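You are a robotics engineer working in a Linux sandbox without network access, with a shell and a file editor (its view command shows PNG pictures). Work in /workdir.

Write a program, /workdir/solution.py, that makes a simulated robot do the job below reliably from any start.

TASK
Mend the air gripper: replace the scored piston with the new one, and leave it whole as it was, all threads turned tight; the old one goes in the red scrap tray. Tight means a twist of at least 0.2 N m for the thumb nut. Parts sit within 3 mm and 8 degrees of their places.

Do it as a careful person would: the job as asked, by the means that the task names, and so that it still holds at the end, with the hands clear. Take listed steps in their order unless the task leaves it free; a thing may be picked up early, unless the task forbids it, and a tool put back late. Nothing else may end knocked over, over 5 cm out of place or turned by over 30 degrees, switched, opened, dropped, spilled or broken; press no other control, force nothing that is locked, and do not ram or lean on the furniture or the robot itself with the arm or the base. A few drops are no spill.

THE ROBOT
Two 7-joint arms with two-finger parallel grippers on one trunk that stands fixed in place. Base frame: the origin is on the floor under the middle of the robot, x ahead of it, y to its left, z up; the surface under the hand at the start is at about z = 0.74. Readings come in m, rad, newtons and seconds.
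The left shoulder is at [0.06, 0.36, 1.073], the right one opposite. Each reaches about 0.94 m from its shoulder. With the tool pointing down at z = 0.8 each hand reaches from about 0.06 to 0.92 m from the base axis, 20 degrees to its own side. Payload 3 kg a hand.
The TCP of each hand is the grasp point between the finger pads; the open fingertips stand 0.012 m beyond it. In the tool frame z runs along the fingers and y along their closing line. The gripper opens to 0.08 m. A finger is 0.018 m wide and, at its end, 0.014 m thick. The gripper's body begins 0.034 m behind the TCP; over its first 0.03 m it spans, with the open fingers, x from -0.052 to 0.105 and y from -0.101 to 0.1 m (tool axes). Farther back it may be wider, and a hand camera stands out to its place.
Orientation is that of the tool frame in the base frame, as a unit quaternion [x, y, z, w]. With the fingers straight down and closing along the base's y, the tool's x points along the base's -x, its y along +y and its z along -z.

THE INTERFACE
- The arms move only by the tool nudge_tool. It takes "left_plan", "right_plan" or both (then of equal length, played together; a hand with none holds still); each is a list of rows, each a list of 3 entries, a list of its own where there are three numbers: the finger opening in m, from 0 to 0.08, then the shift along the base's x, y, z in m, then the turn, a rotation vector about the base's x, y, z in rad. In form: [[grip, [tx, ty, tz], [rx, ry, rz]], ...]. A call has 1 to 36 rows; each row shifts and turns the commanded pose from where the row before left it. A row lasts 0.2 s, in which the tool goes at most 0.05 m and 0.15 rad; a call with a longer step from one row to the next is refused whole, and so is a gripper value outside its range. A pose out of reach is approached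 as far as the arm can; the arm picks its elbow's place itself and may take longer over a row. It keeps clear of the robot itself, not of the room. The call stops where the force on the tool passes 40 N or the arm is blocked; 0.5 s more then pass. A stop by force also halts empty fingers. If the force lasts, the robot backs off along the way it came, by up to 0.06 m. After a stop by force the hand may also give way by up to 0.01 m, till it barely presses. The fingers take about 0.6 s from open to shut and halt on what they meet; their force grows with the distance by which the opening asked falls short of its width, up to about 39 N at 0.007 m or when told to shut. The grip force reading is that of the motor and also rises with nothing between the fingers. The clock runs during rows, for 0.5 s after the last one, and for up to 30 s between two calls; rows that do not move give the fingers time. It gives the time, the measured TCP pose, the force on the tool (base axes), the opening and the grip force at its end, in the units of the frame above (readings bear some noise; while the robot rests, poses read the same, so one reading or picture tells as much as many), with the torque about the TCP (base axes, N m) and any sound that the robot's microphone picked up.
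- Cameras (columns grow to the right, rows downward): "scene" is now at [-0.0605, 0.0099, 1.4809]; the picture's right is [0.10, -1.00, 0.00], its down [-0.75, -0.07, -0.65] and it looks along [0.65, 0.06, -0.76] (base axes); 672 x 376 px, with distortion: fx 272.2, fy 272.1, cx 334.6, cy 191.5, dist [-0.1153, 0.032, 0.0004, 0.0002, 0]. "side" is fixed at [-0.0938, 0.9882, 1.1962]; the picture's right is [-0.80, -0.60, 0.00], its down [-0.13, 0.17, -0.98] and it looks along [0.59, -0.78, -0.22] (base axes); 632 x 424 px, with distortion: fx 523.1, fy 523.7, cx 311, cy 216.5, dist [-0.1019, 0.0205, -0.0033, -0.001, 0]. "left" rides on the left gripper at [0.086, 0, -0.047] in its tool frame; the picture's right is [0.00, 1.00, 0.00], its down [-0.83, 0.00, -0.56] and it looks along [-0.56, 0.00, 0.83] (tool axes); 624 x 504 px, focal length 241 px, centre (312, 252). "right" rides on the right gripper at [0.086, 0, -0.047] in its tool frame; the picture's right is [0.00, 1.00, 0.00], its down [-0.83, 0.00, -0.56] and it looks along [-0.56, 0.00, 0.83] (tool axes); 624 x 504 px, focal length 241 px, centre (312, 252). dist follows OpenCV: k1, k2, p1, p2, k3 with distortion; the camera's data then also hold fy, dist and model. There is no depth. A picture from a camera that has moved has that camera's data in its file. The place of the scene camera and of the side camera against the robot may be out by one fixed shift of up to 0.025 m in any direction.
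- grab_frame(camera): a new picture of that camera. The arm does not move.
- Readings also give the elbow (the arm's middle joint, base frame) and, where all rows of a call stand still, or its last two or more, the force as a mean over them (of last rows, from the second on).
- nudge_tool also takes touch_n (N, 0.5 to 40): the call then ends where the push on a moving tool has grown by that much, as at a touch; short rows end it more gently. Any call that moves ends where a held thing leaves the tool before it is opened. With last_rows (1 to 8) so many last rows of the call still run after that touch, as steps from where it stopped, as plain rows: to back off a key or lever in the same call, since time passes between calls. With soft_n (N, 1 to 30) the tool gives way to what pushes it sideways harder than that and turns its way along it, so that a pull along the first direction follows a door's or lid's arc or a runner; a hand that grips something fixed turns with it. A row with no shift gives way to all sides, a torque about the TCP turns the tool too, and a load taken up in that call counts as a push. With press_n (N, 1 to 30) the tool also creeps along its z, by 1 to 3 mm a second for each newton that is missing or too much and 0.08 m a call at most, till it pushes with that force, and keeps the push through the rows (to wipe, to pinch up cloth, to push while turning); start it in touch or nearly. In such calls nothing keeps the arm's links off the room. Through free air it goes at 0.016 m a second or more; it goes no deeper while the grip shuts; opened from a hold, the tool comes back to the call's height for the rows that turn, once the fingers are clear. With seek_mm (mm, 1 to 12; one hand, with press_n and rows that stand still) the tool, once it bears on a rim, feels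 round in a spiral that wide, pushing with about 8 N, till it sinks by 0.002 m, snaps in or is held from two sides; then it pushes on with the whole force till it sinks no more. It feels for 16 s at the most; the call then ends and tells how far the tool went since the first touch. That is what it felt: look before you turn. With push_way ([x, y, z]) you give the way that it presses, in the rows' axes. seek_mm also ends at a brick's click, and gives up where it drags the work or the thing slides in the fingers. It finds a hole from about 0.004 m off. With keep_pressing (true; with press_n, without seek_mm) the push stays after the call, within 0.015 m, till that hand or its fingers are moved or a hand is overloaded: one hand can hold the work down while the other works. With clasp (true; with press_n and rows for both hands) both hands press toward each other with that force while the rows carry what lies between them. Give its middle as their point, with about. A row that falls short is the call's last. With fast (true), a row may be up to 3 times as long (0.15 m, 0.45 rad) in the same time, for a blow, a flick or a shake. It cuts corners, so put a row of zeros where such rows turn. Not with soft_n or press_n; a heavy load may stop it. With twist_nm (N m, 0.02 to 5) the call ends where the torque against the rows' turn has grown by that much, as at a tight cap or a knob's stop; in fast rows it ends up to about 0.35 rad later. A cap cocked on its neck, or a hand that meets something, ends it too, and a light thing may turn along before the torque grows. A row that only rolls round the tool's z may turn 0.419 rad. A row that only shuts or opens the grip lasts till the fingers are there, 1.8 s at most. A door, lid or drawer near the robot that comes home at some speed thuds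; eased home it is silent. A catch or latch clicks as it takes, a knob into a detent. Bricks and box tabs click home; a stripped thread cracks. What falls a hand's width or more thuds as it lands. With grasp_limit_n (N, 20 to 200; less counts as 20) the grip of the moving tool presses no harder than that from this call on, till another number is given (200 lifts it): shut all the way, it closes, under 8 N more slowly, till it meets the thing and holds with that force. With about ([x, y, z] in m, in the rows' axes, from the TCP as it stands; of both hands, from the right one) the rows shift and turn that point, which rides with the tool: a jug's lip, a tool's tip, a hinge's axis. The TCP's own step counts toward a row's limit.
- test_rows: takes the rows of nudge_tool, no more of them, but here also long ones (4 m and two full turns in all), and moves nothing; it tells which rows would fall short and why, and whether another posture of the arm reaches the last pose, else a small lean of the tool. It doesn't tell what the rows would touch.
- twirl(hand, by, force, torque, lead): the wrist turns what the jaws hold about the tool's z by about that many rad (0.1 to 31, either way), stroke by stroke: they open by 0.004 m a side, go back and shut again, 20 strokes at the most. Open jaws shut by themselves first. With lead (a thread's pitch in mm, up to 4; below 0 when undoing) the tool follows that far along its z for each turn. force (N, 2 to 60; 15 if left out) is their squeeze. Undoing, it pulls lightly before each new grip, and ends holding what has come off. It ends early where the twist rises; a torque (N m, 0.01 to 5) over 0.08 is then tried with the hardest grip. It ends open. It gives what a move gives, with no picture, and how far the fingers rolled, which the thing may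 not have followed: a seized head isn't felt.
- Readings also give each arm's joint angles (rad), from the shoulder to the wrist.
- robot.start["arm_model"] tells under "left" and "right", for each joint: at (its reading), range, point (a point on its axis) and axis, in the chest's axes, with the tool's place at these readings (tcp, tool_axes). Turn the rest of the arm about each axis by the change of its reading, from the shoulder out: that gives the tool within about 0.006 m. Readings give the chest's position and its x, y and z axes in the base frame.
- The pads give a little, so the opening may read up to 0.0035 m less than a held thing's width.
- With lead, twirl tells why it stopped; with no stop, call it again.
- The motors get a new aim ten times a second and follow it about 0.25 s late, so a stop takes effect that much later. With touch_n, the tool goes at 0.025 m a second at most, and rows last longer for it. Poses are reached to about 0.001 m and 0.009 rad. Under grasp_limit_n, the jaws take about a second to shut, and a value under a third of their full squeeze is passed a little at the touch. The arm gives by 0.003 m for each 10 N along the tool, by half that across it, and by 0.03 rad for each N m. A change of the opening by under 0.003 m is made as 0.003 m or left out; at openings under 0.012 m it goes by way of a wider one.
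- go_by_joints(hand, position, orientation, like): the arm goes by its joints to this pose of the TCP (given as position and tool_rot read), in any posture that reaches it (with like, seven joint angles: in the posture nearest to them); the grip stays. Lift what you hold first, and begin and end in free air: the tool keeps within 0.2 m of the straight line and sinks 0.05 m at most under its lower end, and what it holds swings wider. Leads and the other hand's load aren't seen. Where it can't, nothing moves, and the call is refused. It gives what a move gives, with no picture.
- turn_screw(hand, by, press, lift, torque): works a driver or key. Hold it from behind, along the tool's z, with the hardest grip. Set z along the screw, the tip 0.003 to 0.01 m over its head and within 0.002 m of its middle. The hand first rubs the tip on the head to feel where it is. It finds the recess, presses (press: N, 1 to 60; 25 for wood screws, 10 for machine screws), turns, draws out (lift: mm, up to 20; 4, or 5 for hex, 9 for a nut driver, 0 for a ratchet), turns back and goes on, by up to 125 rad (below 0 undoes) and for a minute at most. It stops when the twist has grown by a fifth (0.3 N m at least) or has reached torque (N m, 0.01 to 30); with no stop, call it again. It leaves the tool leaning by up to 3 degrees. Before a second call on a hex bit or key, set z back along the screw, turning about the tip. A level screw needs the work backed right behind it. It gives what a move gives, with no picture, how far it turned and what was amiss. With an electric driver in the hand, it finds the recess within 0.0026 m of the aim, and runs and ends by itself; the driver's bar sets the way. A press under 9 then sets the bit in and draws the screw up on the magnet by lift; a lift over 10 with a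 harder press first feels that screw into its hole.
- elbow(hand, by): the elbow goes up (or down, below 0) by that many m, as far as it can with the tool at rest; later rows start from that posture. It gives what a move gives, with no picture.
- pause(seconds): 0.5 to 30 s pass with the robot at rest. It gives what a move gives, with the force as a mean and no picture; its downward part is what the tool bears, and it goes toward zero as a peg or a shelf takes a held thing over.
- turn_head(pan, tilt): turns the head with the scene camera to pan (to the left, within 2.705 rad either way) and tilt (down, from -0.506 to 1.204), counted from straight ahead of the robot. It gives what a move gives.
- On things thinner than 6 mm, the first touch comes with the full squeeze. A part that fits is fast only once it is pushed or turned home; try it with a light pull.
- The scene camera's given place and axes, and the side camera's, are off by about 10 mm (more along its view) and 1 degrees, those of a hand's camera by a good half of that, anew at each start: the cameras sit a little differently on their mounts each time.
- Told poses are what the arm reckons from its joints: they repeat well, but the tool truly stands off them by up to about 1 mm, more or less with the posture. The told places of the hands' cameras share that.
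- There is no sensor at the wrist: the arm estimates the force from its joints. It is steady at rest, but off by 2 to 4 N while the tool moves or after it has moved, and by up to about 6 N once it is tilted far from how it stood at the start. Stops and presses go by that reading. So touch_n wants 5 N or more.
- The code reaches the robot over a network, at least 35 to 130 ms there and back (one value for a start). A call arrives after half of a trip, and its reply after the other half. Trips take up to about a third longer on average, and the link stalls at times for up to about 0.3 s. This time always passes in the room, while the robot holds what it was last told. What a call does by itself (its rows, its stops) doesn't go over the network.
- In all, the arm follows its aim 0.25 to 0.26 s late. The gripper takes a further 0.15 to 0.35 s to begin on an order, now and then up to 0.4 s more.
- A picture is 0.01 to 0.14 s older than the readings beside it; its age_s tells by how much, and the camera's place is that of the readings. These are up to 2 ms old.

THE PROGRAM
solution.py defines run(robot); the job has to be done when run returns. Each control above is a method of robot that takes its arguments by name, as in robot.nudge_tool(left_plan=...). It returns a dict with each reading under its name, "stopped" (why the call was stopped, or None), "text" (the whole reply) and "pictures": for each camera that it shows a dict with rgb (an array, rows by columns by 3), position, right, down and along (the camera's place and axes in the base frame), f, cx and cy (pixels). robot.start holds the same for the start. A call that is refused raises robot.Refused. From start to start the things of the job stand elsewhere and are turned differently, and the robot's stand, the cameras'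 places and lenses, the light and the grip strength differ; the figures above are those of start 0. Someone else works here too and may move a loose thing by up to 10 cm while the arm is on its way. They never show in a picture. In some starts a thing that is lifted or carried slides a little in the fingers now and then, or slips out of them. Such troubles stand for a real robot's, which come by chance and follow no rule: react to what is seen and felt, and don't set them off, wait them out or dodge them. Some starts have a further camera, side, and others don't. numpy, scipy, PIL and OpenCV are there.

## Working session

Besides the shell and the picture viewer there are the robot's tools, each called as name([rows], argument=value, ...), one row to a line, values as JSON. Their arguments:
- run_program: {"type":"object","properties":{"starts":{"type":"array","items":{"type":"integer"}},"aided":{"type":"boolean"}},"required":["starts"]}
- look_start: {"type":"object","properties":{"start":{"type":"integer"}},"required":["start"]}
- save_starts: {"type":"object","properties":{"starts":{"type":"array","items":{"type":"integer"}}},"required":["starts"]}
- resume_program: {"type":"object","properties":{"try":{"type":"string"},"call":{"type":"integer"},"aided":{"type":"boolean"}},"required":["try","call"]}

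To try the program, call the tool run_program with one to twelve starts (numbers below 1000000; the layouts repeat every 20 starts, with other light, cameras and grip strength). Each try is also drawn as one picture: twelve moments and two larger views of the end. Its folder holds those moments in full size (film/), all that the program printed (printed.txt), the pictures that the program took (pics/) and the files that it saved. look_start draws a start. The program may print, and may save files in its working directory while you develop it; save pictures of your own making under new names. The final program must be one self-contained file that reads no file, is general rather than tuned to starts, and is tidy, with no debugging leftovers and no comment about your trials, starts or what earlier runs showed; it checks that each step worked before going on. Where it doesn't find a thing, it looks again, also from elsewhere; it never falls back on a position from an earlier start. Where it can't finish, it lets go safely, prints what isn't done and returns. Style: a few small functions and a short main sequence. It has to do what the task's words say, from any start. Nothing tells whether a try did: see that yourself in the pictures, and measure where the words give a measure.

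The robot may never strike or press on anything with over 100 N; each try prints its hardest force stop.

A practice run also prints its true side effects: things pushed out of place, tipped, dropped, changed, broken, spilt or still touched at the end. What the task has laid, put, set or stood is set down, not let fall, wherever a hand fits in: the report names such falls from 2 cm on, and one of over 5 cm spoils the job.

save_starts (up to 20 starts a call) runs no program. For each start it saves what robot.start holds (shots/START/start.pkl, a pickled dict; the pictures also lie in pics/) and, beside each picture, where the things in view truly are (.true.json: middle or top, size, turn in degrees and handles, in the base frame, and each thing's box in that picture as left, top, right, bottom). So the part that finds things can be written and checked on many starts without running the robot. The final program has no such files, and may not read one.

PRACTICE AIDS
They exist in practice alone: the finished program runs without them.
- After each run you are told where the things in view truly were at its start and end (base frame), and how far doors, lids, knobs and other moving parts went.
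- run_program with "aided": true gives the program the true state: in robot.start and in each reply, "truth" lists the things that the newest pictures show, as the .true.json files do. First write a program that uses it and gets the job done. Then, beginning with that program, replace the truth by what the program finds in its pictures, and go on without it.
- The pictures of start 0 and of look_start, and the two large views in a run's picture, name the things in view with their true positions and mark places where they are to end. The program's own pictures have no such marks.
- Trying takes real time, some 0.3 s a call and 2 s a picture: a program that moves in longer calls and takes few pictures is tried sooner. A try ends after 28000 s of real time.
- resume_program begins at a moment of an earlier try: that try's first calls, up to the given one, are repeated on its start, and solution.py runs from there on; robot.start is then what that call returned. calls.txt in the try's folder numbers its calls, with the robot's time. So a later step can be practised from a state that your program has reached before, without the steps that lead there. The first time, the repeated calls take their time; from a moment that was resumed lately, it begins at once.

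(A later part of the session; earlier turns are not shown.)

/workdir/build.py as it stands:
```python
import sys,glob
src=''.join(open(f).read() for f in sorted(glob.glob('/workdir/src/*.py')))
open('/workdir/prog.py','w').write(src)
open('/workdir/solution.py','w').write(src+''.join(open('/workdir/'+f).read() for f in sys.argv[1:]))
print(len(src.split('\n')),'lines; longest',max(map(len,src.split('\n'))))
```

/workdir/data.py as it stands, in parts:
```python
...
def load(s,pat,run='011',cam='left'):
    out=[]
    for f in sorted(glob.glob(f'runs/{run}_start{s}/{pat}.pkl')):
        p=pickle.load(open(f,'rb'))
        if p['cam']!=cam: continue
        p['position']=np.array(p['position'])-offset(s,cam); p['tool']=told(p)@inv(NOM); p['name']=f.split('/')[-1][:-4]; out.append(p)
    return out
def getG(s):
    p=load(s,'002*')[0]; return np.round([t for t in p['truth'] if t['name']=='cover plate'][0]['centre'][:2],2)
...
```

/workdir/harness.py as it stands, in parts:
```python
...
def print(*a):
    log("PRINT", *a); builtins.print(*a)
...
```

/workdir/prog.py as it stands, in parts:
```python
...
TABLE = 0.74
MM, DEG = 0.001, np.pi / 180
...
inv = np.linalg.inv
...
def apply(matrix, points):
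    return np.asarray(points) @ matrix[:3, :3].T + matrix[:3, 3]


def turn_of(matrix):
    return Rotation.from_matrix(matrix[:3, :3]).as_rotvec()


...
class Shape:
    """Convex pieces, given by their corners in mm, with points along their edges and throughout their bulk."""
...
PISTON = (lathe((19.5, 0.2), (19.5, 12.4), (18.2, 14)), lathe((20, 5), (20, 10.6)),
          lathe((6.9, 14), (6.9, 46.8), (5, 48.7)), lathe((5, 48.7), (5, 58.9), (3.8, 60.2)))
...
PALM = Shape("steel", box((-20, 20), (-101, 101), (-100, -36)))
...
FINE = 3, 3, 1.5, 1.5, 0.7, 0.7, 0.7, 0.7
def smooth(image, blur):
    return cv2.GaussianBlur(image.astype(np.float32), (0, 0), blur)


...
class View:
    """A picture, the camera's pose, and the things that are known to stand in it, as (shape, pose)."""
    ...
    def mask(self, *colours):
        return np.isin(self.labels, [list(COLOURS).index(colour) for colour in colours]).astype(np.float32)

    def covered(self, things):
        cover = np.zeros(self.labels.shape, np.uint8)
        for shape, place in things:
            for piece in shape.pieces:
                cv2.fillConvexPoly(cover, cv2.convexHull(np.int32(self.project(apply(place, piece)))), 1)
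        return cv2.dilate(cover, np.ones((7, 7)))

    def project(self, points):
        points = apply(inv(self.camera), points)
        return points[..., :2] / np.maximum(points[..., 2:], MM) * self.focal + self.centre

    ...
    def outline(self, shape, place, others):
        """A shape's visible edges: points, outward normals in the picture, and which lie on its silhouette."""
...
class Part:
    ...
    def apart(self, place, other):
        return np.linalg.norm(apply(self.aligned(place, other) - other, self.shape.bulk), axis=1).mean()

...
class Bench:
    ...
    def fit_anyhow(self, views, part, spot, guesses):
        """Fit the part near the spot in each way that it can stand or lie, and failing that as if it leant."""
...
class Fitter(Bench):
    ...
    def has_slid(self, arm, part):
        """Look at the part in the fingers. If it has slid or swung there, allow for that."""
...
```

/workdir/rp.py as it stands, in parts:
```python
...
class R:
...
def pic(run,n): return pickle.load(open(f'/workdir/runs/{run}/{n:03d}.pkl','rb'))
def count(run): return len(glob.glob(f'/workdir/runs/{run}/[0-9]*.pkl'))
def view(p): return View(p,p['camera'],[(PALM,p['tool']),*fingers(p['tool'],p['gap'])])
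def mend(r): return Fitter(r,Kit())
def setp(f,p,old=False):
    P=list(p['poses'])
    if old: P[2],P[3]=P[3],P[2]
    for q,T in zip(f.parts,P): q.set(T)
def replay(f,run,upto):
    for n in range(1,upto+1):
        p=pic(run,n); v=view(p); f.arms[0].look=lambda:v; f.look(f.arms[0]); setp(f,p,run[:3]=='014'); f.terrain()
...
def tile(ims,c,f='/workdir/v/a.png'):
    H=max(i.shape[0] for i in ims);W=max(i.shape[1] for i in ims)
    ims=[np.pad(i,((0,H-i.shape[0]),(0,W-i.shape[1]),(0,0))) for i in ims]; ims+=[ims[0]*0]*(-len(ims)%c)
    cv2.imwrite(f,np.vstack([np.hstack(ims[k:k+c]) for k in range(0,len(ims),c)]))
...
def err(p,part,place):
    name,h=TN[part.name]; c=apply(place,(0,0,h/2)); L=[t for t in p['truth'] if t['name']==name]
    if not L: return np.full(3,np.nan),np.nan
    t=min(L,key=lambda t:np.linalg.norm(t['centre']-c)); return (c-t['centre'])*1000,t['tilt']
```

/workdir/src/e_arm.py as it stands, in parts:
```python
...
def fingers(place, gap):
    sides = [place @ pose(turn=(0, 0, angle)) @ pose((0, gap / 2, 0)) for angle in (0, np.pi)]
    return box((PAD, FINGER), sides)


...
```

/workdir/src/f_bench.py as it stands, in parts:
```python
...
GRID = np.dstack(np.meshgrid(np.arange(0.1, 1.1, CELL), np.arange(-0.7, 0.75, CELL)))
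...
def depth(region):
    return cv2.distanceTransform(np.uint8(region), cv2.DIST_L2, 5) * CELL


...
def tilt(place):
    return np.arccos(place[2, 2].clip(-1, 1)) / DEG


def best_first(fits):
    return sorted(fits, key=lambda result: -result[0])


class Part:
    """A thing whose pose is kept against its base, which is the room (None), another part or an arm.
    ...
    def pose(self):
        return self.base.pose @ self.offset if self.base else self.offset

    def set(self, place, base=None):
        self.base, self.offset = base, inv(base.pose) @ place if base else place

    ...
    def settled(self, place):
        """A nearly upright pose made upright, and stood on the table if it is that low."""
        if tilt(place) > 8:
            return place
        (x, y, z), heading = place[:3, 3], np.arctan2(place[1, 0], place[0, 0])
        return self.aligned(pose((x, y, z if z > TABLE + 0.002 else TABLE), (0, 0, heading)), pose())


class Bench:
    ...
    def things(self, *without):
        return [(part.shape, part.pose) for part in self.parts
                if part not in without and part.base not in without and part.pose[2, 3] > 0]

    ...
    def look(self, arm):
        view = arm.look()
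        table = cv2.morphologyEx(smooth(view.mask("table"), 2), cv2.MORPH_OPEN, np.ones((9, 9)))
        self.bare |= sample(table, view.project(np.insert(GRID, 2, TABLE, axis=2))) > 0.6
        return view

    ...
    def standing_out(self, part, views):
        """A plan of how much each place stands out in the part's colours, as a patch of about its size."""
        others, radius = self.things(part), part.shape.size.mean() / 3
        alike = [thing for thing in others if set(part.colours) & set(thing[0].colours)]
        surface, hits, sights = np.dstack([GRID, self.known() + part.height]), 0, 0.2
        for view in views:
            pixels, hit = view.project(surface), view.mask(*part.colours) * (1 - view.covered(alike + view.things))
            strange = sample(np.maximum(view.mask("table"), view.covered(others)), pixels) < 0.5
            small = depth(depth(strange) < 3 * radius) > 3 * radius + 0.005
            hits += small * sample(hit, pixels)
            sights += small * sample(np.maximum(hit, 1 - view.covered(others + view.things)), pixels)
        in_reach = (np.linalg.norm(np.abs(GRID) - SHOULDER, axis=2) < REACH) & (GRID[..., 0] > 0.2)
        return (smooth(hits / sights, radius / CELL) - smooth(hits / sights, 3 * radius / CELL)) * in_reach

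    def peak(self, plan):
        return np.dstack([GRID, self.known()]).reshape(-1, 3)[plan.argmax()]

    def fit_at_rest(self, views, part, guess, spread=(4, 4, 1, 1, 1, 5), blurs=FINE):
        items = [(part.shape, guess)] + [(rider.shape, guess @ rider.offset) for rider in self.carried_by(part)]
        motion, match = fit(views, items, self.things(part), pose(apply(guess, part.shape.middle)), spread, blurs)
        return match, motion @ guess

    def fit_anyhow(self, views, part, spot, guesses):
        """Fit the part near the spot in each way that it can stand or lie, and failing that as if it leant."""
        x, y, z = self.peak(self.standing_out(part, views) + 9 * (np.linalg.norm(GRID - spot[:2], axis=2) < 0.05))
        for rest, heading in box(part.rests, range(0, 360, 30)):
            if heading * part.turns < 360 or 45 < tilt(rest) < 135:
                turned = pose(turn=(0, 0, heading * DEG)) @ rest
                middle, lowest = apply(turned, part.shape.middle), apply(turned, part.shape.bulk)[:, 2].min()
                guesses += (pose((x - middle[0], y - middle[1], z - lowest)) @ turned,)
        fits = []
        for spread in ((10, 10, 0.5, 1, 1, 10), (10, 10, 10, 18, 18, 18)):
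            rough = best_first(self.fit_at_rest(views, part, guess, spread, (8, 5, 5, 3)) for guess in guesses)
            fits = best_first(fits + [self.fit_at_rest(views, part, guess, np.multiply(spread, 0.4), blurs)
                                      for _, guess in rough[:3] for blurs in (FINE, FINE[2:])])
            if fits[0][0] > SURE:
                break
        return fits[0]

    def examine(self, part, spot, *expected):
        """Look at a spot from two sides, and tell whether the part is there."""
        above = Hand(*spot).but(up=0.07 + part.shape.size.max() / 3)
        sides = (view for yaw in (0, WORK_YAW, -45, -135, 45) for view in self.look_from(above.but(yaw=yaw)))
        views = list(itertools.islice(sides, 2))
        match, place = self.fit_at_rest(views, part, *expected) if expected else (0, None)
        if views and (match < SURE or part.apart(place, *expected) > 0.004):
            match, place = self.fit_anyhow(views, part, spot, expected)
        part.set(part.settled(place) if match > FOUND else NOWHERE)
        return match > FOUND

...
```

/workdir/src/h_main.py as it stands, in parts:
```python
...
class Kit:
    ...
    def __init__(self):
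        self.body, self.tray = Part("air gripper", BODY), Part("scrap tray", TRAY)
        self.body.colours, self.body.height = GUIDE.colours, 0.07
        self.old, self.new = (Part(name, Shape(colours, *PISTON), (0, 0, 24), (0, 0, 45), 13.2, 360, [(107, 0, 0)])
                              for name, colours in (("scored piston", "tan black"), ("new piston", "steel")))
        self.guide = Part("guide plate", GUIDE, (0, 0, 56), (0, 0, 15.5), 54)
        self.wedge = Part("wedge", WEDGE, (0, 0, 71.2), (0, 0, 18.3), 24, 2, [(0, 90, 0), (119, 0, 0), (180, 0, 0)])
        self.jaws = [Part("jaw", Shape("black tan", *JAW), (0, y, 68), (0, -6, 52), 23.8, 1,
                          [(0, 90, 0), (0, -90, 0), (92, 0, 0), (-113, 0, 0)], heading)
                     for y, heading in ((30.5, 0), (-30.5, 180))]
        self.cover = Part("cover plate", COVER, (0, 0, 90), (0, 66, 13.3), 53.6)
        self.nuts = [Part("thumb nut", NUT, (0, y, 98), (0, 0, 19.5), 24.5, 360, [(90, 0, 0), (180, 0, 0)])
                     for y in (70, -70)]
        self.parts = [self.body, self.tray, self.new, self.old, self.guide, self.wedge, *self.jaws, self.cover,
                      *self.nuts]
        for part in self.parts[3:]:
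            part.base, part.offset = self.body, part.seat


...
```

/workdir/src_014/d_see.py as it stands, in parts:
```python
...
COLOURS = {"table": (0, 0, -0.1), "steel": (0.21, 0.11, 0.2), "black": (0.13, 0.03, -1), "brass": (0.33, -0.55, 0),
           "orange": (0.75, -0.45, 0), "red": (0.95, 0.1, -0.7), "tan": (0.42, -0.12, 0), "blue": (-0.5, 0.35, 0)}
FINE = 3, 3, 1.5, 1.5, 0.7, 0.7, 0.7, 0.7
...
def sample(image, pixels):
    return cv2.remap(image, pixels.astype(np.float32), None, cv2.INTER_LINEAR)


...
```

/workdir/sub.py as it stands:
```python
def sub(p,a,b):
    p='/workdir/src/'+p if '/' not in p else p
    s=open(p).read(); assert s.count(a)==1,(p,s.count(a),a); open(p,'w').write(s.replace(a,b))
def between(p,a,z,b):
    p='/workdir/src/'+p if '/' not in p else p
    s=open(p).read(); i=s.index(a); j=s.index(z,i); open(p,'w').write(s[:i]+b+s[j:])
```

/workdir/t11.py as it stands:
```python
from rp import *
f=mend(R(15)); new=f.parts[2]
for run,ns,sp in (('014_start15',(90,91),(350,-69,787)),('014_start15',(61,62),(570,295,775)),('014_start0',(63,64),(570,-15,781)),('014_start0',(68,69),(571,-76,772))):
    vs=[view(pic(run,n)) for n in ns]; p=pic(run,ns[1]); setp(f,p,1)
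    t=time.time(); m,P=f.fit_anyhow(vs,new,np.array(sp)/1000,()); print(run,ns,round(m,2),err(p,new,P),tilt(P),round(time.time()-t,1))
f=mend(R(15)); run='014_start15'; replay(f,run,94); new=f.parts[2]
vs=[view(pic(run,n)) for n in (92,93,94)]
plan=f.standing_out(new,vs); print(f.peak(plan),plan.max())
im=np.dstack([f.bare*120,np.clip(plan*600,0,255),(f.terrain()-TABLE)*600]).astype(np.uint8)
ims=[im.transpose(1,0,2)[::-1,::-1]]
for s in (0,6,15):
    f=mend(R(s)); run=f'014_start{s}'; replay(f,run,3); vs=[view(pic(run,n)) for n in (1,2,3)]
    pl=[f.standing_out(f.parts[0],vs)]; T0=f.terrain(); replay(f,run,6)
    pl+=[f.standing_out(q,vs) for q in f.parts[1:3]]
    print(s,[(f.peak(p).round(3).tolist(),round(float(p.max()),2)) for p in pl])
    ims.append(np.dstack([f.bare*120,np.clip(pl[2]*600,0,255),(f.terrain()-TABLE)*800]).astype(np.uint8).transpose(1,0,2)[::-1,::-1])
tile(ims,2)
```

```bash
cd /workdir && python3 - <<'EOF'
from sub import *
sub('f_bench.py','spread=(4, 4, 1, 1, 1, 5)','spread=(4, 4, 1, 0.3, 0.3, 5)')
sub('f_bench.py','if tilt(place) > 8:','if tilt(place) > 4:')
sub('f_bench.py','''"""Fit the part near the spot in each way that it can stand or lie, and failing that as if it leant."""''','''"""Fit the part near the spot in each way that it can stand, lie or lean."""''')
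between('f_bench.py','        fits = []\n        for spread','    def examine','''        rough = best_first(self.fit_at_rest(views, part, guess, (8, 8, 2, 4, 4, 10), (8, 5, 5, 3)) for guess in guesses)
        match, place = best_first(self.fit_at_rest(views, part, guess, (4, 4, 2, 4, 4, 4), blurs)
                                  for _, guess in rough[:5] for blurs in (FINE, FINE[2:]))[0]
        return match, self.fit_at_rest(views, part, part.settled(place), blurs=FINE[2:])[1]

''')
sub('h_main.py','''        self.old, self.new = (Part(name, Shape(colours, *PISTON), (0, 0, 24), (0, 0, 45), 13.2, 360, [(107, 0, 0)])
''','''        self.old, self.new = (Part(name, Shape(colours, *PISTON), (0, 0, 24), (0, 0, 45), 13.2, 360,
                                   [(107, 0, 0), (85, 0, 0), (65, 0, 0)])
''')
EOF
python3 build.py; sed -i '/^f=mend(R(15)); run=/,$d' t11.py; timeout 300 python3 t11.py
cat > t5.py <<'EOF'
from rp import *
import data as dt
def mk(f,p):
    a=f.arms[0]; v=View(p,p['tool']@a.mount,[(PALM,p['tool']),*fingers(p['tool'],p['gap'])]); a.look=lambda:v; return f.look(a)
if __name__=='__main__':
  for s in dt.S:
    t0=time.time(); f=mend(R(s)); body,tray,new=f.parts[:3]
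    ps=dt.load(s,'00[1234]*'); views=[mk(f,p) for p in ps]; tr={t['name']:t['centre'] for p in ps[::-1] for t in p['truth'] if 'centre' in t}
    out=[]
    for part,n,vs in ((body,'cover plate',views[:1]),(tray,'red scrap tray',views[:1]),(new,'new piston',views)):
        pl=f.standing_out(part,vs); r=[]; sp0=f.peak(pl)
        for k in range(2):
            sp=f.peak(pl); r.append(f"{pl.max():.2f} d={np.linalg.norm(sp[:2]-tr.get(n,[0,0])[:2])*1000:.0f}"); pl[np.linalg.norm(GRID-sp[:2],axis=2)<0.05]=-1
        out.append(', '.join(r))
        if part is body:
            f.look_from=lambda h,it=iter(views[1:3]):[next(it)]
            t1=time.time(); ok=f.examine(body,sp0); out.append(f"{ok} {(body.pose[:2,3]-dt.getG(s))*1000} {turn_of(body.pose)[2]/DEG:.1f} {time.time()-t1:.1f}s")
            body.set(pose((*dt.getG(s),TABLE)))
    print(s,' | '.join(out),round(time.time()-t0,1))
EOF
timeout 500 python3 t5.py
```

```text
862 lines; longest 120
014_start15 (90, 91) 0.48 (array([0.27, 5.78, 1.09]), 108) 107.38179793133207 6.8
014_start15 (61, 62) 0.53 (array([ 0.22, -0.48,  0.25]), 108) 107.96618193733205 6.2
014_start0 (63, 64) 0.49 (array([1.83, 7.15, 0.06]), 108) 108.38339239177996 6.4
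014_start0 (68, 69) 0.61 (array([ 0.29,  0.16, -1.13]), 77) 75.91311316809124 6.1
0 0.05 d=25, 0.04 d=57 | True [0.92 0.93] 0.2 11.7s | 0.54 d=11, 0.46 d=43 | 0.42 d=186, 0.42 d=91 12.7
2 0.10 d=20, 0.08 d=55 | True [ 0.58 -0.99] -0.1 10.4s | 0.54 d=29, 0.47 d=23 | 0.45 d=3, 0.14 d=147 11.2
3 0.04 d=25, 0.03 d=57 | True [1.44 0.01] 0.2 11.7s | 0.54 d=15, 0.46 d=44 | 0.47 d=2, 0.36 d=340 12.6
5 0.07 d=27, 0.06 d=56 | True [ 0.19 -0.53] -0.4 11.3s | 0.53 d=19, 0.48 d=33 | 0.46 d=1, 0.43 d=195 12.1
6 0.01 d=82, 0.00 d=110 | True [ 0.48 -0.55] -0.0 10.0s | 0.54 d=6, 0.47 d=50 | 0.44 d=2, 0.38 d=264 10.9
8 0.04 d=27, 0.03 d=56 | True [-0.49 -1.36] -0.1 10.7s | 0.53 d=16, 0.48 d=65 | 0.45 d=440, 0.42 d=3 11.6
10 0.05 d=30, 0.04 d=55 | True [-1.48  0.26] -0.2 10.2s | 0.54 d=10, 0.46 d=60 | 0.48 d=268, 0.44 d=5 11.1
13 0.07 d=25, 0.05 d=50 | True [1.19 0.51] 0.3 10.2s | 0.53 d=14, 0.46 d=41 | 0.44 d=2, 0.42 d=542 11.0
14 0.05 d=25, 0.04 d=59 | True [ 0.74 -0.53] 0.0 12.2s | 0.54 d=13, 0.46 d=61 | 0.41 d=3, 0.29 d=132 13.1
15 0.04 d=27, 0.03 d=56 | True [ 0.16 -0.12] 0.2 12.1s | 0.53 d=14, 0.47 d=40 | 0.43 d=1, 0.34 d=300 13.1
17 0.05 d=26, 0.04 d=43 | True [ 1.41 -0.89] 0.0 11.2s | 0.55 d=20, 0.42 d=50 | 0.42 d=2, 0.39 d=380 12.1
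19 0.04 d=23, 0.03 d=49 | True [ 1.03 -1.13] -0.1 11.4s | 0.53 d=18, 0.47 d=63 | 0.46 d=2, 0.43 d=446 12.3
```

```bash
cd /workdir && cat > t13.py <<'EOF'
from rp import *
f=mend(R(15)); new=f.parts[2]
for run,ns in (('014_start15',(90,91,7,8)),('014_start0',(63,64,68,69,7,8)),('014_start6',(8,9))):
  for n in ns:
    p=pic(run,n); v=view(p)
    red, green, blue = np.log(smooth(v.rgb, 1) + 8).transpose(2, 0, 1)
    tones = np.dstack([red - green, blue - green, green]); g=(red + blue - 2 * green < -0.17) & (red - green < -0.05)
    tones-=np.median(tones[g],axis=0); s=tones[...,0]+tones[...,1]
    t=[t for t in p['truth'] if t['name']=='new piston']
    if not t: continue
    c=v.project(np.array(t[0]['centre'])).astype(int); w=tones[max(c[1]-60,0):c[1]+60,max(c[0]-60,0):c[0]+60].reshape(-1,3)
    if len(w): o=np.argsort(w[:,0]+w[:,1]); print(run,n,w[o[:60]].mean(0),w[o[100:200]].mean(0),'table spread',np.percentile(tones[g],[0.5,99.5],axis=0)[:,:2].ravel())
EOF
timeout 300 python3 t13.py
```

```text
014_start15 90 [-0.27 -0.18  0.01] [-0.12 -0.1  -0.15] table spread [-0.05 -0.06  0.12  0.05]
014_start15 91 [-0.5  -0.29 -0.06] [-0.35 -0.2  -0.  ] table spread [-0.04 -0.06  0.12  0.05]
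014_start15 8 [-0.23 -0.17 -0.88] [-0.07 -0.06 -0.72] table spread [-0.19 -0.04  0.1   0.1 ]
014_start0 63 [-0.37 -0.24 -0.07] [-0.22 -0.15 -0.12] table spread [-0.04 -0.07  0.11  0.06]
014_start0 64 [-0.51 -0.3  -0.04] [-0.38 -0.23  0.02] table spread [-0.13 -0.05  0.11  0.07]
014_start0 68 [-0.52 -0.33 -0.25] [-0.45 -0.28 -0.17] table spread [-0.03 -0.09  0.11  0.05]
014_start0 69 [-0.54 -0.31 -0.18] [-0.46 -0.28 -0.13] table spread [-0.05 -0.06  0.12  0.06]
014_start0 8 [-0.06 -0.1  -1.21] [-0.03 -0.07 -1.17] table spread [-0.03 -0.06  0.13  0.05]
014_start6 8 [-0.24 -0.16 -0.74] [-0.07 -0.07 -0.67] table spread [-0.03 -0.03  0.14  0.06]
014_start6 9 [-0.25 -0.15 -0.37] [-0.09 -0.06 -0.35] table spread [-0.02 -0.02  0.14  0.06]
```

```bash
cd /workdir && python3 - <<'EOF'
from sub import *
sub('d_see.py','''"tan": (0.42, -0.12, 0), "blue": (-0.5, 0.35, 0)}''','''"tan": (0.42, -0.12, 0), "blue": (-0.5, 0.35, 0),
           "green": (-0.35, -0.22, -0.3)}''')
sub('h_main.py','("new piston", "steel")','("new piston", "steel green")')
between('f_bench.py','            strange = ','            hits += ','''            small = depth(depth(smooth(sample(hit, pixels), 4) > 0.35) < 2.5 * radius) > 4 * radius
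''')
EOF
python3 build.py; timeout 300 python3 t11.py; sed -i 's/t1=time.time(); ok=f.examine(body,sp0);/t1=time.time(); ok=0;/; s/ {(body.pose.*time.time()-t1:.1f}s//' t5.py; timeout 300 python3 t5.py;  cat > t14.py <<'EOF'
from rp import *
f=mend(R(15)); run='014_start15'; replay(f,run,94); new=f.parts[2]
def tops(f,pl,k=3):
    o=[]
    for _ in range(k):
        sp=f.peak(pl); o.append((sp[:2].round(3).tolist(),round(float(pl.max()),2))); pl[np.linalg.norm(GRID-sp[:2],axis=2)<0.05]=-1
    return o
print(tops(f,f.standing_out(new,[view(pic(run,n)) for n in (92,93,94)])))
for s in (0,6,15):
    f=mend(R(s)); run=f'014_start{s}'; replay(f,run,3); vs=[view(pic(run,n)) for n in (1,2,3)]
    pl=[f.standing_out(f.parts[0],vs)]; replay(f,run,6)
    pl+=[f.standing_out(q,vs) for q in f.parts[1:3]]
    print(s,[tops(f,p,2) for p in pl])
EOF
timeout 300 python3 t14.py
```

```text
862 lines; longest 120
014_start15 (90, 91) 0.56 (array([ 0.23, -0.1 , -0.3 ]), 108) 105.848170996521 6.1
014_start15 (61, 62) 0.57 (array([ 0.5 , -0.3 , -0.95]), 108) 106.15123951496926 6.1
014_start0 (63, 64) 0.6 (array([ 0.55,  0.86, -0.81]), 108) 105.81278364057515 5.9
014_start0 (68, 69) 0.66 (array([ 0.3 ,  0.17, -1.18]), 77) 75.84660714819115 6.0
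0 0.05 d=25, 0.04 d=57 | 0 | 0.54 d=11, 0.46 d=43 | 0.48 d=200, 0.46 d=632 1.0
2 0.10 d=23, 0.08 d=52 | 0 | 0.54 d=28, 0.47 d=23 | 0.45 d=1, 0.38 d=286 1.0
3 0.04 d=25, 0.03 d=55 | 0 | 0.54 d=16, 0.46 d=41 | 0.46 d=2, 0.46 d=374 1.0
5 0.07 d=28, 0.06 d=51 | 0 | 0.53 d=18, 0.48 d=33 | 0.47 d=201, 0.46 d=1 0.9
6 0.08 d=28, 0.06 d=54 | 0 | 0.53 d=11, 0.47 d=61 | 0.45 d=517, 0.44 d=2 1.0
8 0.04 d=28, 0.03 d=54 | 0 | 0.53 d=16, 0.48 d=65 | 0.45 d=492, 0.42 d=3 1.0
10 0.05 d=28, 0.04 d=56 | 0 | 0.54 d=10, 0.47 d=40 | 0.46 d=5, 0.45 d=914 1.0
13 0.07 d=25, 0.05 d=50 | 0 | 0.53 d=14, 0.47 d=41 | 0.45 d=760, 0.44 d=2 1.0
14 0.05 d=25, 0.04 d=53 | 0 | 0.54 d=13, 0.46 d=61 | 0.46 d=584, 0.41 d=3 1.0
15 0.04 d=25, 0.03 d=57 | 0 | 0.53 d=14, 0.47 d=41 | 0.46 d=334, 0.43 d=1 0.9
17 0.05 d=24, 0.04 d=44 | 0 | 0.54 d=15, 0.47 d=60 | 0.48 d=331, 0.46 d=625 0.9
19 0.04 d=23, 0.03 d=49 | 0 | 0.53 d=16, 0.47 d=38 | 0.46 d=435, 0.45 d=2 1.0
[([0.825, -0.555], 0.24), ([0.645, -0.038], 0.23), ([0.71, -0.565], 0.22)]
0 [[([0.545, 0.157], 0.03), ([0.55, 0.107], 0.02)], [([0.565, -0.195], 0.6), ([0.563, -0.245], 0.52)], [([0.718, -0.57], 0.47), ([0.655, 0.167], 0.39)]]
6 [[([0.6, -0.008], 0.04), ([0.595, -0.058], 0.04)], [([0.615, -0.395], 0.58), ([0.618, -0.445], 0.52)], [([0.438, 0.032], 0.44), ([0.8, -0.298], 0.43)]]
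15 [[([0.553, 0.095], 0.02), ([0.548, 0.045], 0.02)], [([0.563, -0.298], 0.6), ([0.565, -0.348], 0.52)], [([0.423, 0.057], 0.47), ([0.67, 0.09], 0.28)]]
```

```bash
cd /workdir && python3 - <<'EOF'
from sub import *
between('f_bench.py','            small = ','            hits += ','''            strange = sample(np.maximum(view.mask("table"), view.covered(others)), pixels) < 0.5
            small = depth(depth(strange) < 3 * radius) > 4.5 * radius if radius < 0.03 else 1
''')
EOF
python3 build.py; timeout 300 python3 t5.py; timeout 300 python3 t14.py
```

```text
863 lines; longest 120
0 0.05 d=25, 0.04 d=57 | 0 | 0.54 d=11, 0.46 d=43 | 0.38 d=3, 0.34 d=88 1.0
2 0.10 d=23, 0.08 d=52 | 0 | 0.54 d=28, 0.47 d=23 | 0.44 d=1, 0.14 d=147 1.0
3 0.04 d=25, 0.03 d=55 | 0 | 0.54 d=16, 0.46 d=41 | 0.46 d=2, 0.32 d=283 1.0
5 0.07 d=28, 0.06 d=51 | 0 | 0.53 d=18, 0.48 d=33 | 0.46 d=1, 0.31 d=303 1.0
6 0.08 d=28, 0.06 d=54 | 0 | 0.53 d=11, 0.47 d=61 | 0.44 d=2, 0.20 d=254 1.0
8 0.04 d=28, 0.03 d=54 | 0 | 0.53 d=16, 0.48 d=65 | 0.42 d=3, 0.26 d=440 1.0
10 0.05 d=28, 0.04 d=56 | 0 | 0.54 d=10, 0.47 d=40 | 0.45 d=5, 0.40 d=414 1.0
13 0.07 d=25, 0.05 d=50 | 0 | 0.53 d=14, 0.47 d=41 | 0.44 d=2, 0.42 d=542 1.0
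14 0.05 d=25, 0.04 d=53 | 0 | 0.54 d=13, 0.46 d=61 | 0.41 d=3, 0.10 d=232 1.0
15 0.04 d=25, 0.03 d=57 | 0 | 0.53 d=14, 0.47 d=41 | 0.43 d=1, 0.28 d=301 1.0
17 0.05 d=24, 0.04 d=44 | 0 | 0.54 d=15, 0.47 d=60 | 0.42 d=2, 0.20 d=368 1.0
19 0.04 d=23, 0.03 d=49 | 0 | 0.53 d=16, 0.47 d=38 | 0.46 d=2, 0.17 d=449 0.9
[([0.348, -0.098], 0.21), ([0.498, -0.268], 0.17), ([0.495, -0.318], 0.12)]
0 [[([0.545, 0.157], 0.03), ([0.55, 0.107], 0.02)], [([0.565, -0.195], 0.6), ([0.563, -0.245], 0.52)], [([0.655, 0.167], 0.39), ([0.775, -0.025], 0.18)]]
6 [[([0.6, -0.008], 0.04), ([0.595, -0.058], 0.04)], [([0.615, -0.395], 0.58), ([0.618, -0.445], 0.52)], [([0.438, 0.032], 0.45), ([0.62, -0.125], 0.08)]]
15 [[([0.553, 0.095], 0.02), ([0.548, 0.045], 0.02)], [([0.563, -0.298], 0.6), ([0.565, -0.348], 0.52)], [([0.423, 0.057], 0.47), ([0.575, 0.022], 0.09)]]
```

```bash
cd /workdir && cat > t15.py <<'EOF'
from rp import *
import data as dt
from t5 import mk
def test(f,vs,sp,G):
    body=f.parts[0]; o=f.fit_at_rest; L=[]
    def spy(v,q,g,*a,**k):
        m,P=o(v,q,g,*a,**k); L.append((round(float(m),2),((g[:2,3]-G)*1000).round().tolist(),((P[:2,3]-G)*1000).round(1).tolist())); return m,P
    f.fit_at_rest=spy; m,P=f.fit_anyhow(vs,body,sp,()); print(L[0],L[1],L[5],'->',round(m,2),(P[:2,3]-G)*1000,round(turn_of(P)[2]/DEG,2))
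for s in (0,6,15):
    f=mend(R(s)); run=f'014_start{s}'; replay(f,run,3); vs=[view(pic(run,n)) for n in (1,2,3)]
    sp=f.peak(f.standing_out(f.parts[0],vs)); test(f,[view(pic(run,n)) for n in (4,5)],sp,dt.getG(s))
EOF
timeout 300 python3 t15.py
cat > t16.py <<'EOF'
from rp import *
f=mend(R(0)); rng=np.random.default_rng(1); arm=f.arms[0]; arm.holds=lambda:True
import prog
F=[]; o=prog.fit
def spy(*a,**k):
    r=o(*a,**k); F.append(r[1]); return r
prog.fit=spy
for run in sys.argv[1:]:
    k=0
    for n in range(1,count(run)+1):
        p=pic(run,n)
        if not 0.01<p['gap']<0.06: continue
        setp(f,p,1); part=min(f.parts[2:],key=lambda q:np.linalg.norm(apply(q.pose,q.grip)-p['tool'][:3,3])); v=view(p)
        if part.name=='new piston': k+=1
        if k>2: break
        T=part.pose
        if T[2,3]<0.745 or np.linalg.norm(err(p,part,T)[0])>2: continue
        arm.pose=p['tool']; f.look=lambda a:v; out=[]
        for M in (pose(),pose((0,0,-0.004)),pose(turn=(0,14*DEG,0)),pose(turn=(0,-30*DEG,0))):
            part.set(arm.pose@M@inv(arm.pose)@T,arm); s=f.has_slid(arm,part)
            out.append(f"{'S' if s else '-'} {F[-10]:.2f}/{max(F[-9:]):.2f} {part.apart(part.pose,T)*1000:4.1f} t{tilt(part.pose):2.0f}")
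        print(run[4:],n,f"{part.name:14}",' | '.join(out),flush=True)
EOF
(timeout 550 python3 t16.py 014_start0 > o1.txt &  timeout 550 python3 t16.py 014_start15 014_start6 > o2.txt; wait; cat o1.txt o2.txt)
```

```text
(0.52, [-22.0, 2.0], [0.2, 2.3]) (0.48, [-22.0, 2.0], [-2.3, 1.8]) (0.51, [-22.0, 2.0], [-1.3, 1.1]) -> 0.51 [0.67 1.41] 0.14
(0.49, [-25.0, 2.0], [0.1, 1.5]) (0.49, [-25.0, 2.0], [-1.5, 2.1]) (0.48, [-25.0, 2.0], [-0.5, 2.6]) -> 0.45 [-0.37 -0.45] -0.62
(0.54, [-22.0, 5.0], [-0.5, 0.7]) (0.52, [-22.0, 5.0], [-2.4, 0.4]) (0.52, [-22.0, 5.0], [0.3, 2.6]) -> 0.43 [ 0.36 -0.45] 0.04
start0 11 thumb nut      - 0.80/0.80  0.0 t 1 | S 0.41/0.80  0.3 t 1 | S 0.49/0.80  0.3 t 1 | S 0.50/0.80  0.3 t 1
start0 12 thumb nut      - 0.82/0.82  0.0 t 0 | - 0.82/0.82  4.0 t 0 | S 0.48/0.82  0.3 t 1 | S 0.47/0.82  0.3 t 1
start0 15 thumb nut      - 0.81/0.82  0.0 t 0 | - 0.80/0.81  4.0 t 0 | S 0.49/0.81  0.5 t 0 | S 0.40/0.82  0.6 t 0
start0 16 thumb nut      - 0.78/0.78  0.0 t 0 | - 0.77/0.78  4.0 t 0 | S 0.46/0.78  0.2 t 1 | S 0.44/0.78  0.2 t 1
start0 19 cover plate    - 0.94/0.94  0.0 t 0 | S 0.84/0.95  1.6 t 0 | S 0.28/0.94  1.7 t 0 | S 0.30/0.94  1.7 t 0
start0 20 cover plate    - 0.88/0.88  0.0 t 0 | S 0.75/0.88  1.4 t 0 | S 0.22/0.88  1.2 t 0 | S 0.26/0.88  1.2 t 0
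start0 23 jaw            - 0.66/0.67  0.0 t 0 | S 0.62/0.69  0.9 t 2 | S 0.58/0.68  3.5 t 6 | S 0.35/0.69  0.9 t 2
start0 24 jaw            - 0.98/0.99  0.0 t 0 | S 0.79/0.99  1.0 t 1 | S 0.53/0.99  1.0 t 1 | S 0.38/0.99  1.0 t 1
start0 27 jaw            - 0.70/0.71  0.0 t 0 | S 0.61/0.71  0.7 t 1 | S 0.60/0.71  0.7 t 1 | S 0.30/0.71  0.7 t 1
start0 28 jaw            - 0.80/0.79  0.0 t 0 | S 0.61/0.79  2.5 t 1 | S 0.51/0.80  2.4 t 1 | S 0.29/0.80  2.5 t 1
start0 31 guide plate    - 0.66/0.66  0.0 t 0 | S 0.42/0.75 11.6 t10 | S 0.56/0.79 11.6 t10 | S 0.22/0.66  0.9 t 0
start0 32 guide plate    - 0.68/0.68  0.0 t 0 | S 0.51/0.68  1.0 t 0 | S 0.41/0.69 10.0 t 9 | S 0.16/0.68  1.0 t 0
start0 36 scored piston  - 0.68/0.67  0.0 t 0 | - 0.68/0.68  4.0 t 0 | - 0.63/0.67  7.2 t14 | S 0.54/0.67  1.5 t 1
start0 37 scored piston  - 0.57/0.57  0.0 t 0 | S 0.48/0.58  0.6 t 1 | S 0.35/0.57  0.4 t 0 | S 0.24/0.57  0.4 t 0
start0 42 new piston     - 0.59/0.60  0.0 t 0 | - 0.55/0.60  4.0 t 0 | S 0.42/0.60  1.2 t 1 | S 0.27/0.60  1.1 t 0
start15 11 thumb nut      - 0.82/0.82  0.0 t 0 | - 0.79/0.82  4.0 t 0 | S 0.50/0.82  0.4 t 0 | S 0.48/0.82  0.4 t 0
start15 12 thumb nut      - 0.82/0.83  0.0 t 0 | - 0.81/0.83  4.0 t 0 | S 0.52/0.83  0.4 t 0 | S 0.41/0.83  0.3 t 0
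start15 15 thumb nut      - 0.79/0.79  0.0 t 0 | - 0.77/0.79  4.0 t 0 | S 0.48/0.79  0.3 t 1 | S 0.45/0.79  0.3 t 1
start15 16 thumb nut      - 0.81/0.81  0.0 t 0 | - 0.80/0.81  4.0 t 0 | S 0.50/0.82  0.4 t 0 | S 0.39/0.81  0.2 t 1
start15 19 cover plate    - 0.91/0.91  0.0 t 0 | - 0.88/0.92  4.0 t 0 | S 0.26/0.91  0.7 t 0 | S 0.32/0.91  0.8 t 0
start15 20 cover plate    - 0.91/0.91  0.0 t 0 | S 0.83/0.91  0.6 t 0 | S 0.20/0.91  0.6 t 0 | S 0.26/0.91  0.6 t 0
start15 23 jaw            - 0.67/0.69  0.0 t 0 | S 0.59/0.71  8.1 t12 | S 0.57/0.70  8.1 t12 | S 0.38/0.72  8.0 t12
start15 24 jaw            - 0.92/0.93  0.0 t 0 | S 0.63/0.90  0.9 t 1 | S 0.54/0.92  0.9 t 1 | S 0.36/0.93  0.9 t 1
start15 27 jaw            - 0.75/0.78  0.0 t 0 | S 0.67/0.78  0.7 t 1 | S 0.62/0.76  2.4 t 5 | S 0.32/0.78  0.8 t 1
start15 28 jaw            - 0.80/0.82  0.0 t 0 | S 0.54/0.82  1.6 t 0 | S 0.67/0.82  1.5 t 0 | S 0.36/0.81  1.4 t 0
start15 33 guide plate    S 0.72/0.78 16.6 t18 | S 0.61/0.72  1.1 t 0 | S 0.34/0.72  1.1 t 0 | S 0.24/0.72  1.1 t 0
start15 34 guide plate    - 0.70/0.73  0.0 t 0 | S 0.55/0.79 14.6 t13 | S 0.32/0.80 20.1 t21 | S 0.19/0.70  1.1 t 0
start15 38 scored piston  - 0.71/0.71  0.0 t 0 | S 0.50/0.71  2.7 t 0 | S 0.62/0.72  3.3 t 0 | S 0.46/0.72  3.5 t 1
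start15 39 scored piston  - 0.51/0.53  0.0 t 0 | - 0.50/0.53  4.0 t 0 | S 0.38/0.53  2.4 t 2 | S 0.28/0.53  2.4 t 3
start15 54 new piston     - 0.60/0.61  0.0 t 0 | - 0.60/0.61  4.0 t 0 | S 0.44/0.61  1.3 t 1 | S 0.29/0.61  1.5 t 1
start6 11 thumb nut      - 0.82/0.83  0.0 t 0 | - 0.79/0.83  4.0 t 0 | S 0.49/0.83  0.6 t 1 | S 0.48/0.83  0.6 t 1
start6 12 thumb nut      - 0.82/0.83  0.0 t 0 | - 0.82/0.83  4.0 t 0 | S 0.47/0.83  1.6 t 1 | S 0.42/0.83  1.8 t 1
start6 15 thumb nut      - 0.83/0.84  0.0 t 0 | - 0.78/0.84  4.0 t 0 | S 0.52/0.84  0.6 t 0 | S 0.48/0.84  0.5 t 0
start6 24 thumb nut      - 0.73/0.76  0.0 t89 | - 0.74/0.75  4.0 t89 | - 0.71/0.76  3.2 t75 | S 0.51/0.76  2.3 t93
start6 25 thumb nut      - 0.78/0.78  0.0 t15 | - 0.77/0.78  4.0 t15 | - 0.77/0.78  3.2 t 1 | S 0.46/0.78  1.1 t 9
start6 30 cover plate    - 0.86/0.86  0.0 t 0 | S 0.75/0.86  1.0 t 0 | S 0.30/0.86  0.9 t 0 | S 0.32/0.86  0.9 t 0
start6 31 cover plate    - 0.90/0.90  0.0 t 0 | - 0.87/0.90  4.0 t 0 | S 0.26/0.90  0.9 t 0 | S 0.22/0.90  0.9 t 0
start6 34 jaw            - 0.71/0.73  0.0 t 0 | S 0.66/0.73  4.5 t 7 | S 0.64/0.73  4.5 t 7 | S 0.32/0.73  4.5 t 6
start6 35 jaw            - 0.93/0.94  0.0 t 0 | S 0.82/0.94  0.8 t 2 | S 0.57/0.94  0.8 t 2 | S 0.34/0.94  0.9 t 2
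start6 38 jaw            - 0.79/0.80  0.0 t 0 | S 0.72/0.80  0.8 t 2 | S 0.58/0.79  0.7 t 1 | S 0.25/0.81  0.8 t 2
start6 39 jaw            - 0.81/0.81  0.0 t 0 | S 0.65/0.82  0.9 t 1 | S 0.53/0.82  1.6 t 1 | S 0.31/0.81  1.0 t 1
start6 42 guide plate    S 0.76/0.90 25.6 t27 | S 0.71/0.79 15.8 t15 | S 0.30/0.79  0.8 t 1 | S 0.22/0.79  0.8 t 1
start6 43 guide plate    S 0.77/0.84 15.8 t15 | S 0.68/0.82 15.8 t15 | S 0.26/0.79  0.9 t 1 | S 0.24/0.79  0.9 t 1
start6 47 scored piston  S 0.75/0.82 25.8 t49 | S 0.70/0.83 23.9 t47 | S 0.65/0.78 25.0 t49 | S 0.67/0.75  1.2 t 1
start6 48 scored piston  - 0.66/0.67  0.0 t 0 | - 0.67/0.67  4.0 t 0 | S 0.42/0.67  1.9 t 1 | S 0.27/0.67  1.9 t 1
start6 53 scored piston  - 0.58/0.59  0.0 t 0 | - 0.57/0.58  4.0 t 0 | S 0.38/0.58  1.0 t 0 | S 0.23/0.59  1.0 t 0
start6 60 new piston     - 0.59/0.60  0.0 t 0 | S 0.53/0.60  2.1 t 2 | S 0.41/0.60  1.5 t 1 | S 0.24/0.60  1.4 t 1
```

```bash
cd /workdir && cat > t17.py <<'EOF'
from rp import *
f=mend(R(0)); arm=f.arms[0]; arm.holds=lambda:True; ims=[]
for run,n,M in (('014_start15',33,pose()),('014_start6',42,pose()),('014_start6',43,pose()),('014_start6',47,pose()),('014_start15',23,pose((0,0,-.004))),('014_start15',34,pose(turn=(0,14*DEG,0)))):
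    p=pic(run,n); setp(f,p,1); part=min(f.parts[2:],key=lambda q:np.linalg.norm(apply(q.pose,q.grip)-p['tool'][:3,3])); v=view(p); T=part.pose
    arm.pose=p['tool']; f.look=lambda a:v; part.set(arm.pose@M@inv(arm.pose)@T,arm); s=f.has_slid(arm,part)
    im=cv2.resize((255*(v.rgb[:,:,::-1]/255.)**0.7).astype(np.uint8),None,fx=1,fy=1)
    for P,c in ((T,(0,255,0)),(part.pose,(255,0,255))):
        pts=v.outline(part.shape,P,f.things(part)+[(part.shape,P)])[0]; print(run,n,len(pts),s)
        for q in v.project(pts): cv2.circle(im,tuple(np.round(q).astype(int)),1,c,-1)
    ims.append(im[::-1,::-1])
tile(ims,3)
EOF
timeout 300 python3 t17.py
```

```text
014_start15 33 300 False
014_start15 33 300 False
014_start6 42 264 False
014_start6 42 264 False
014_start6 43 272 False
014_start6 43 272 False
014_start6 47 73 False
014_start6 47 73 False
014_start15 23 141 True
014_start15 23 130 True
014_start15 34 317 True
014_start15 34 274 True
```

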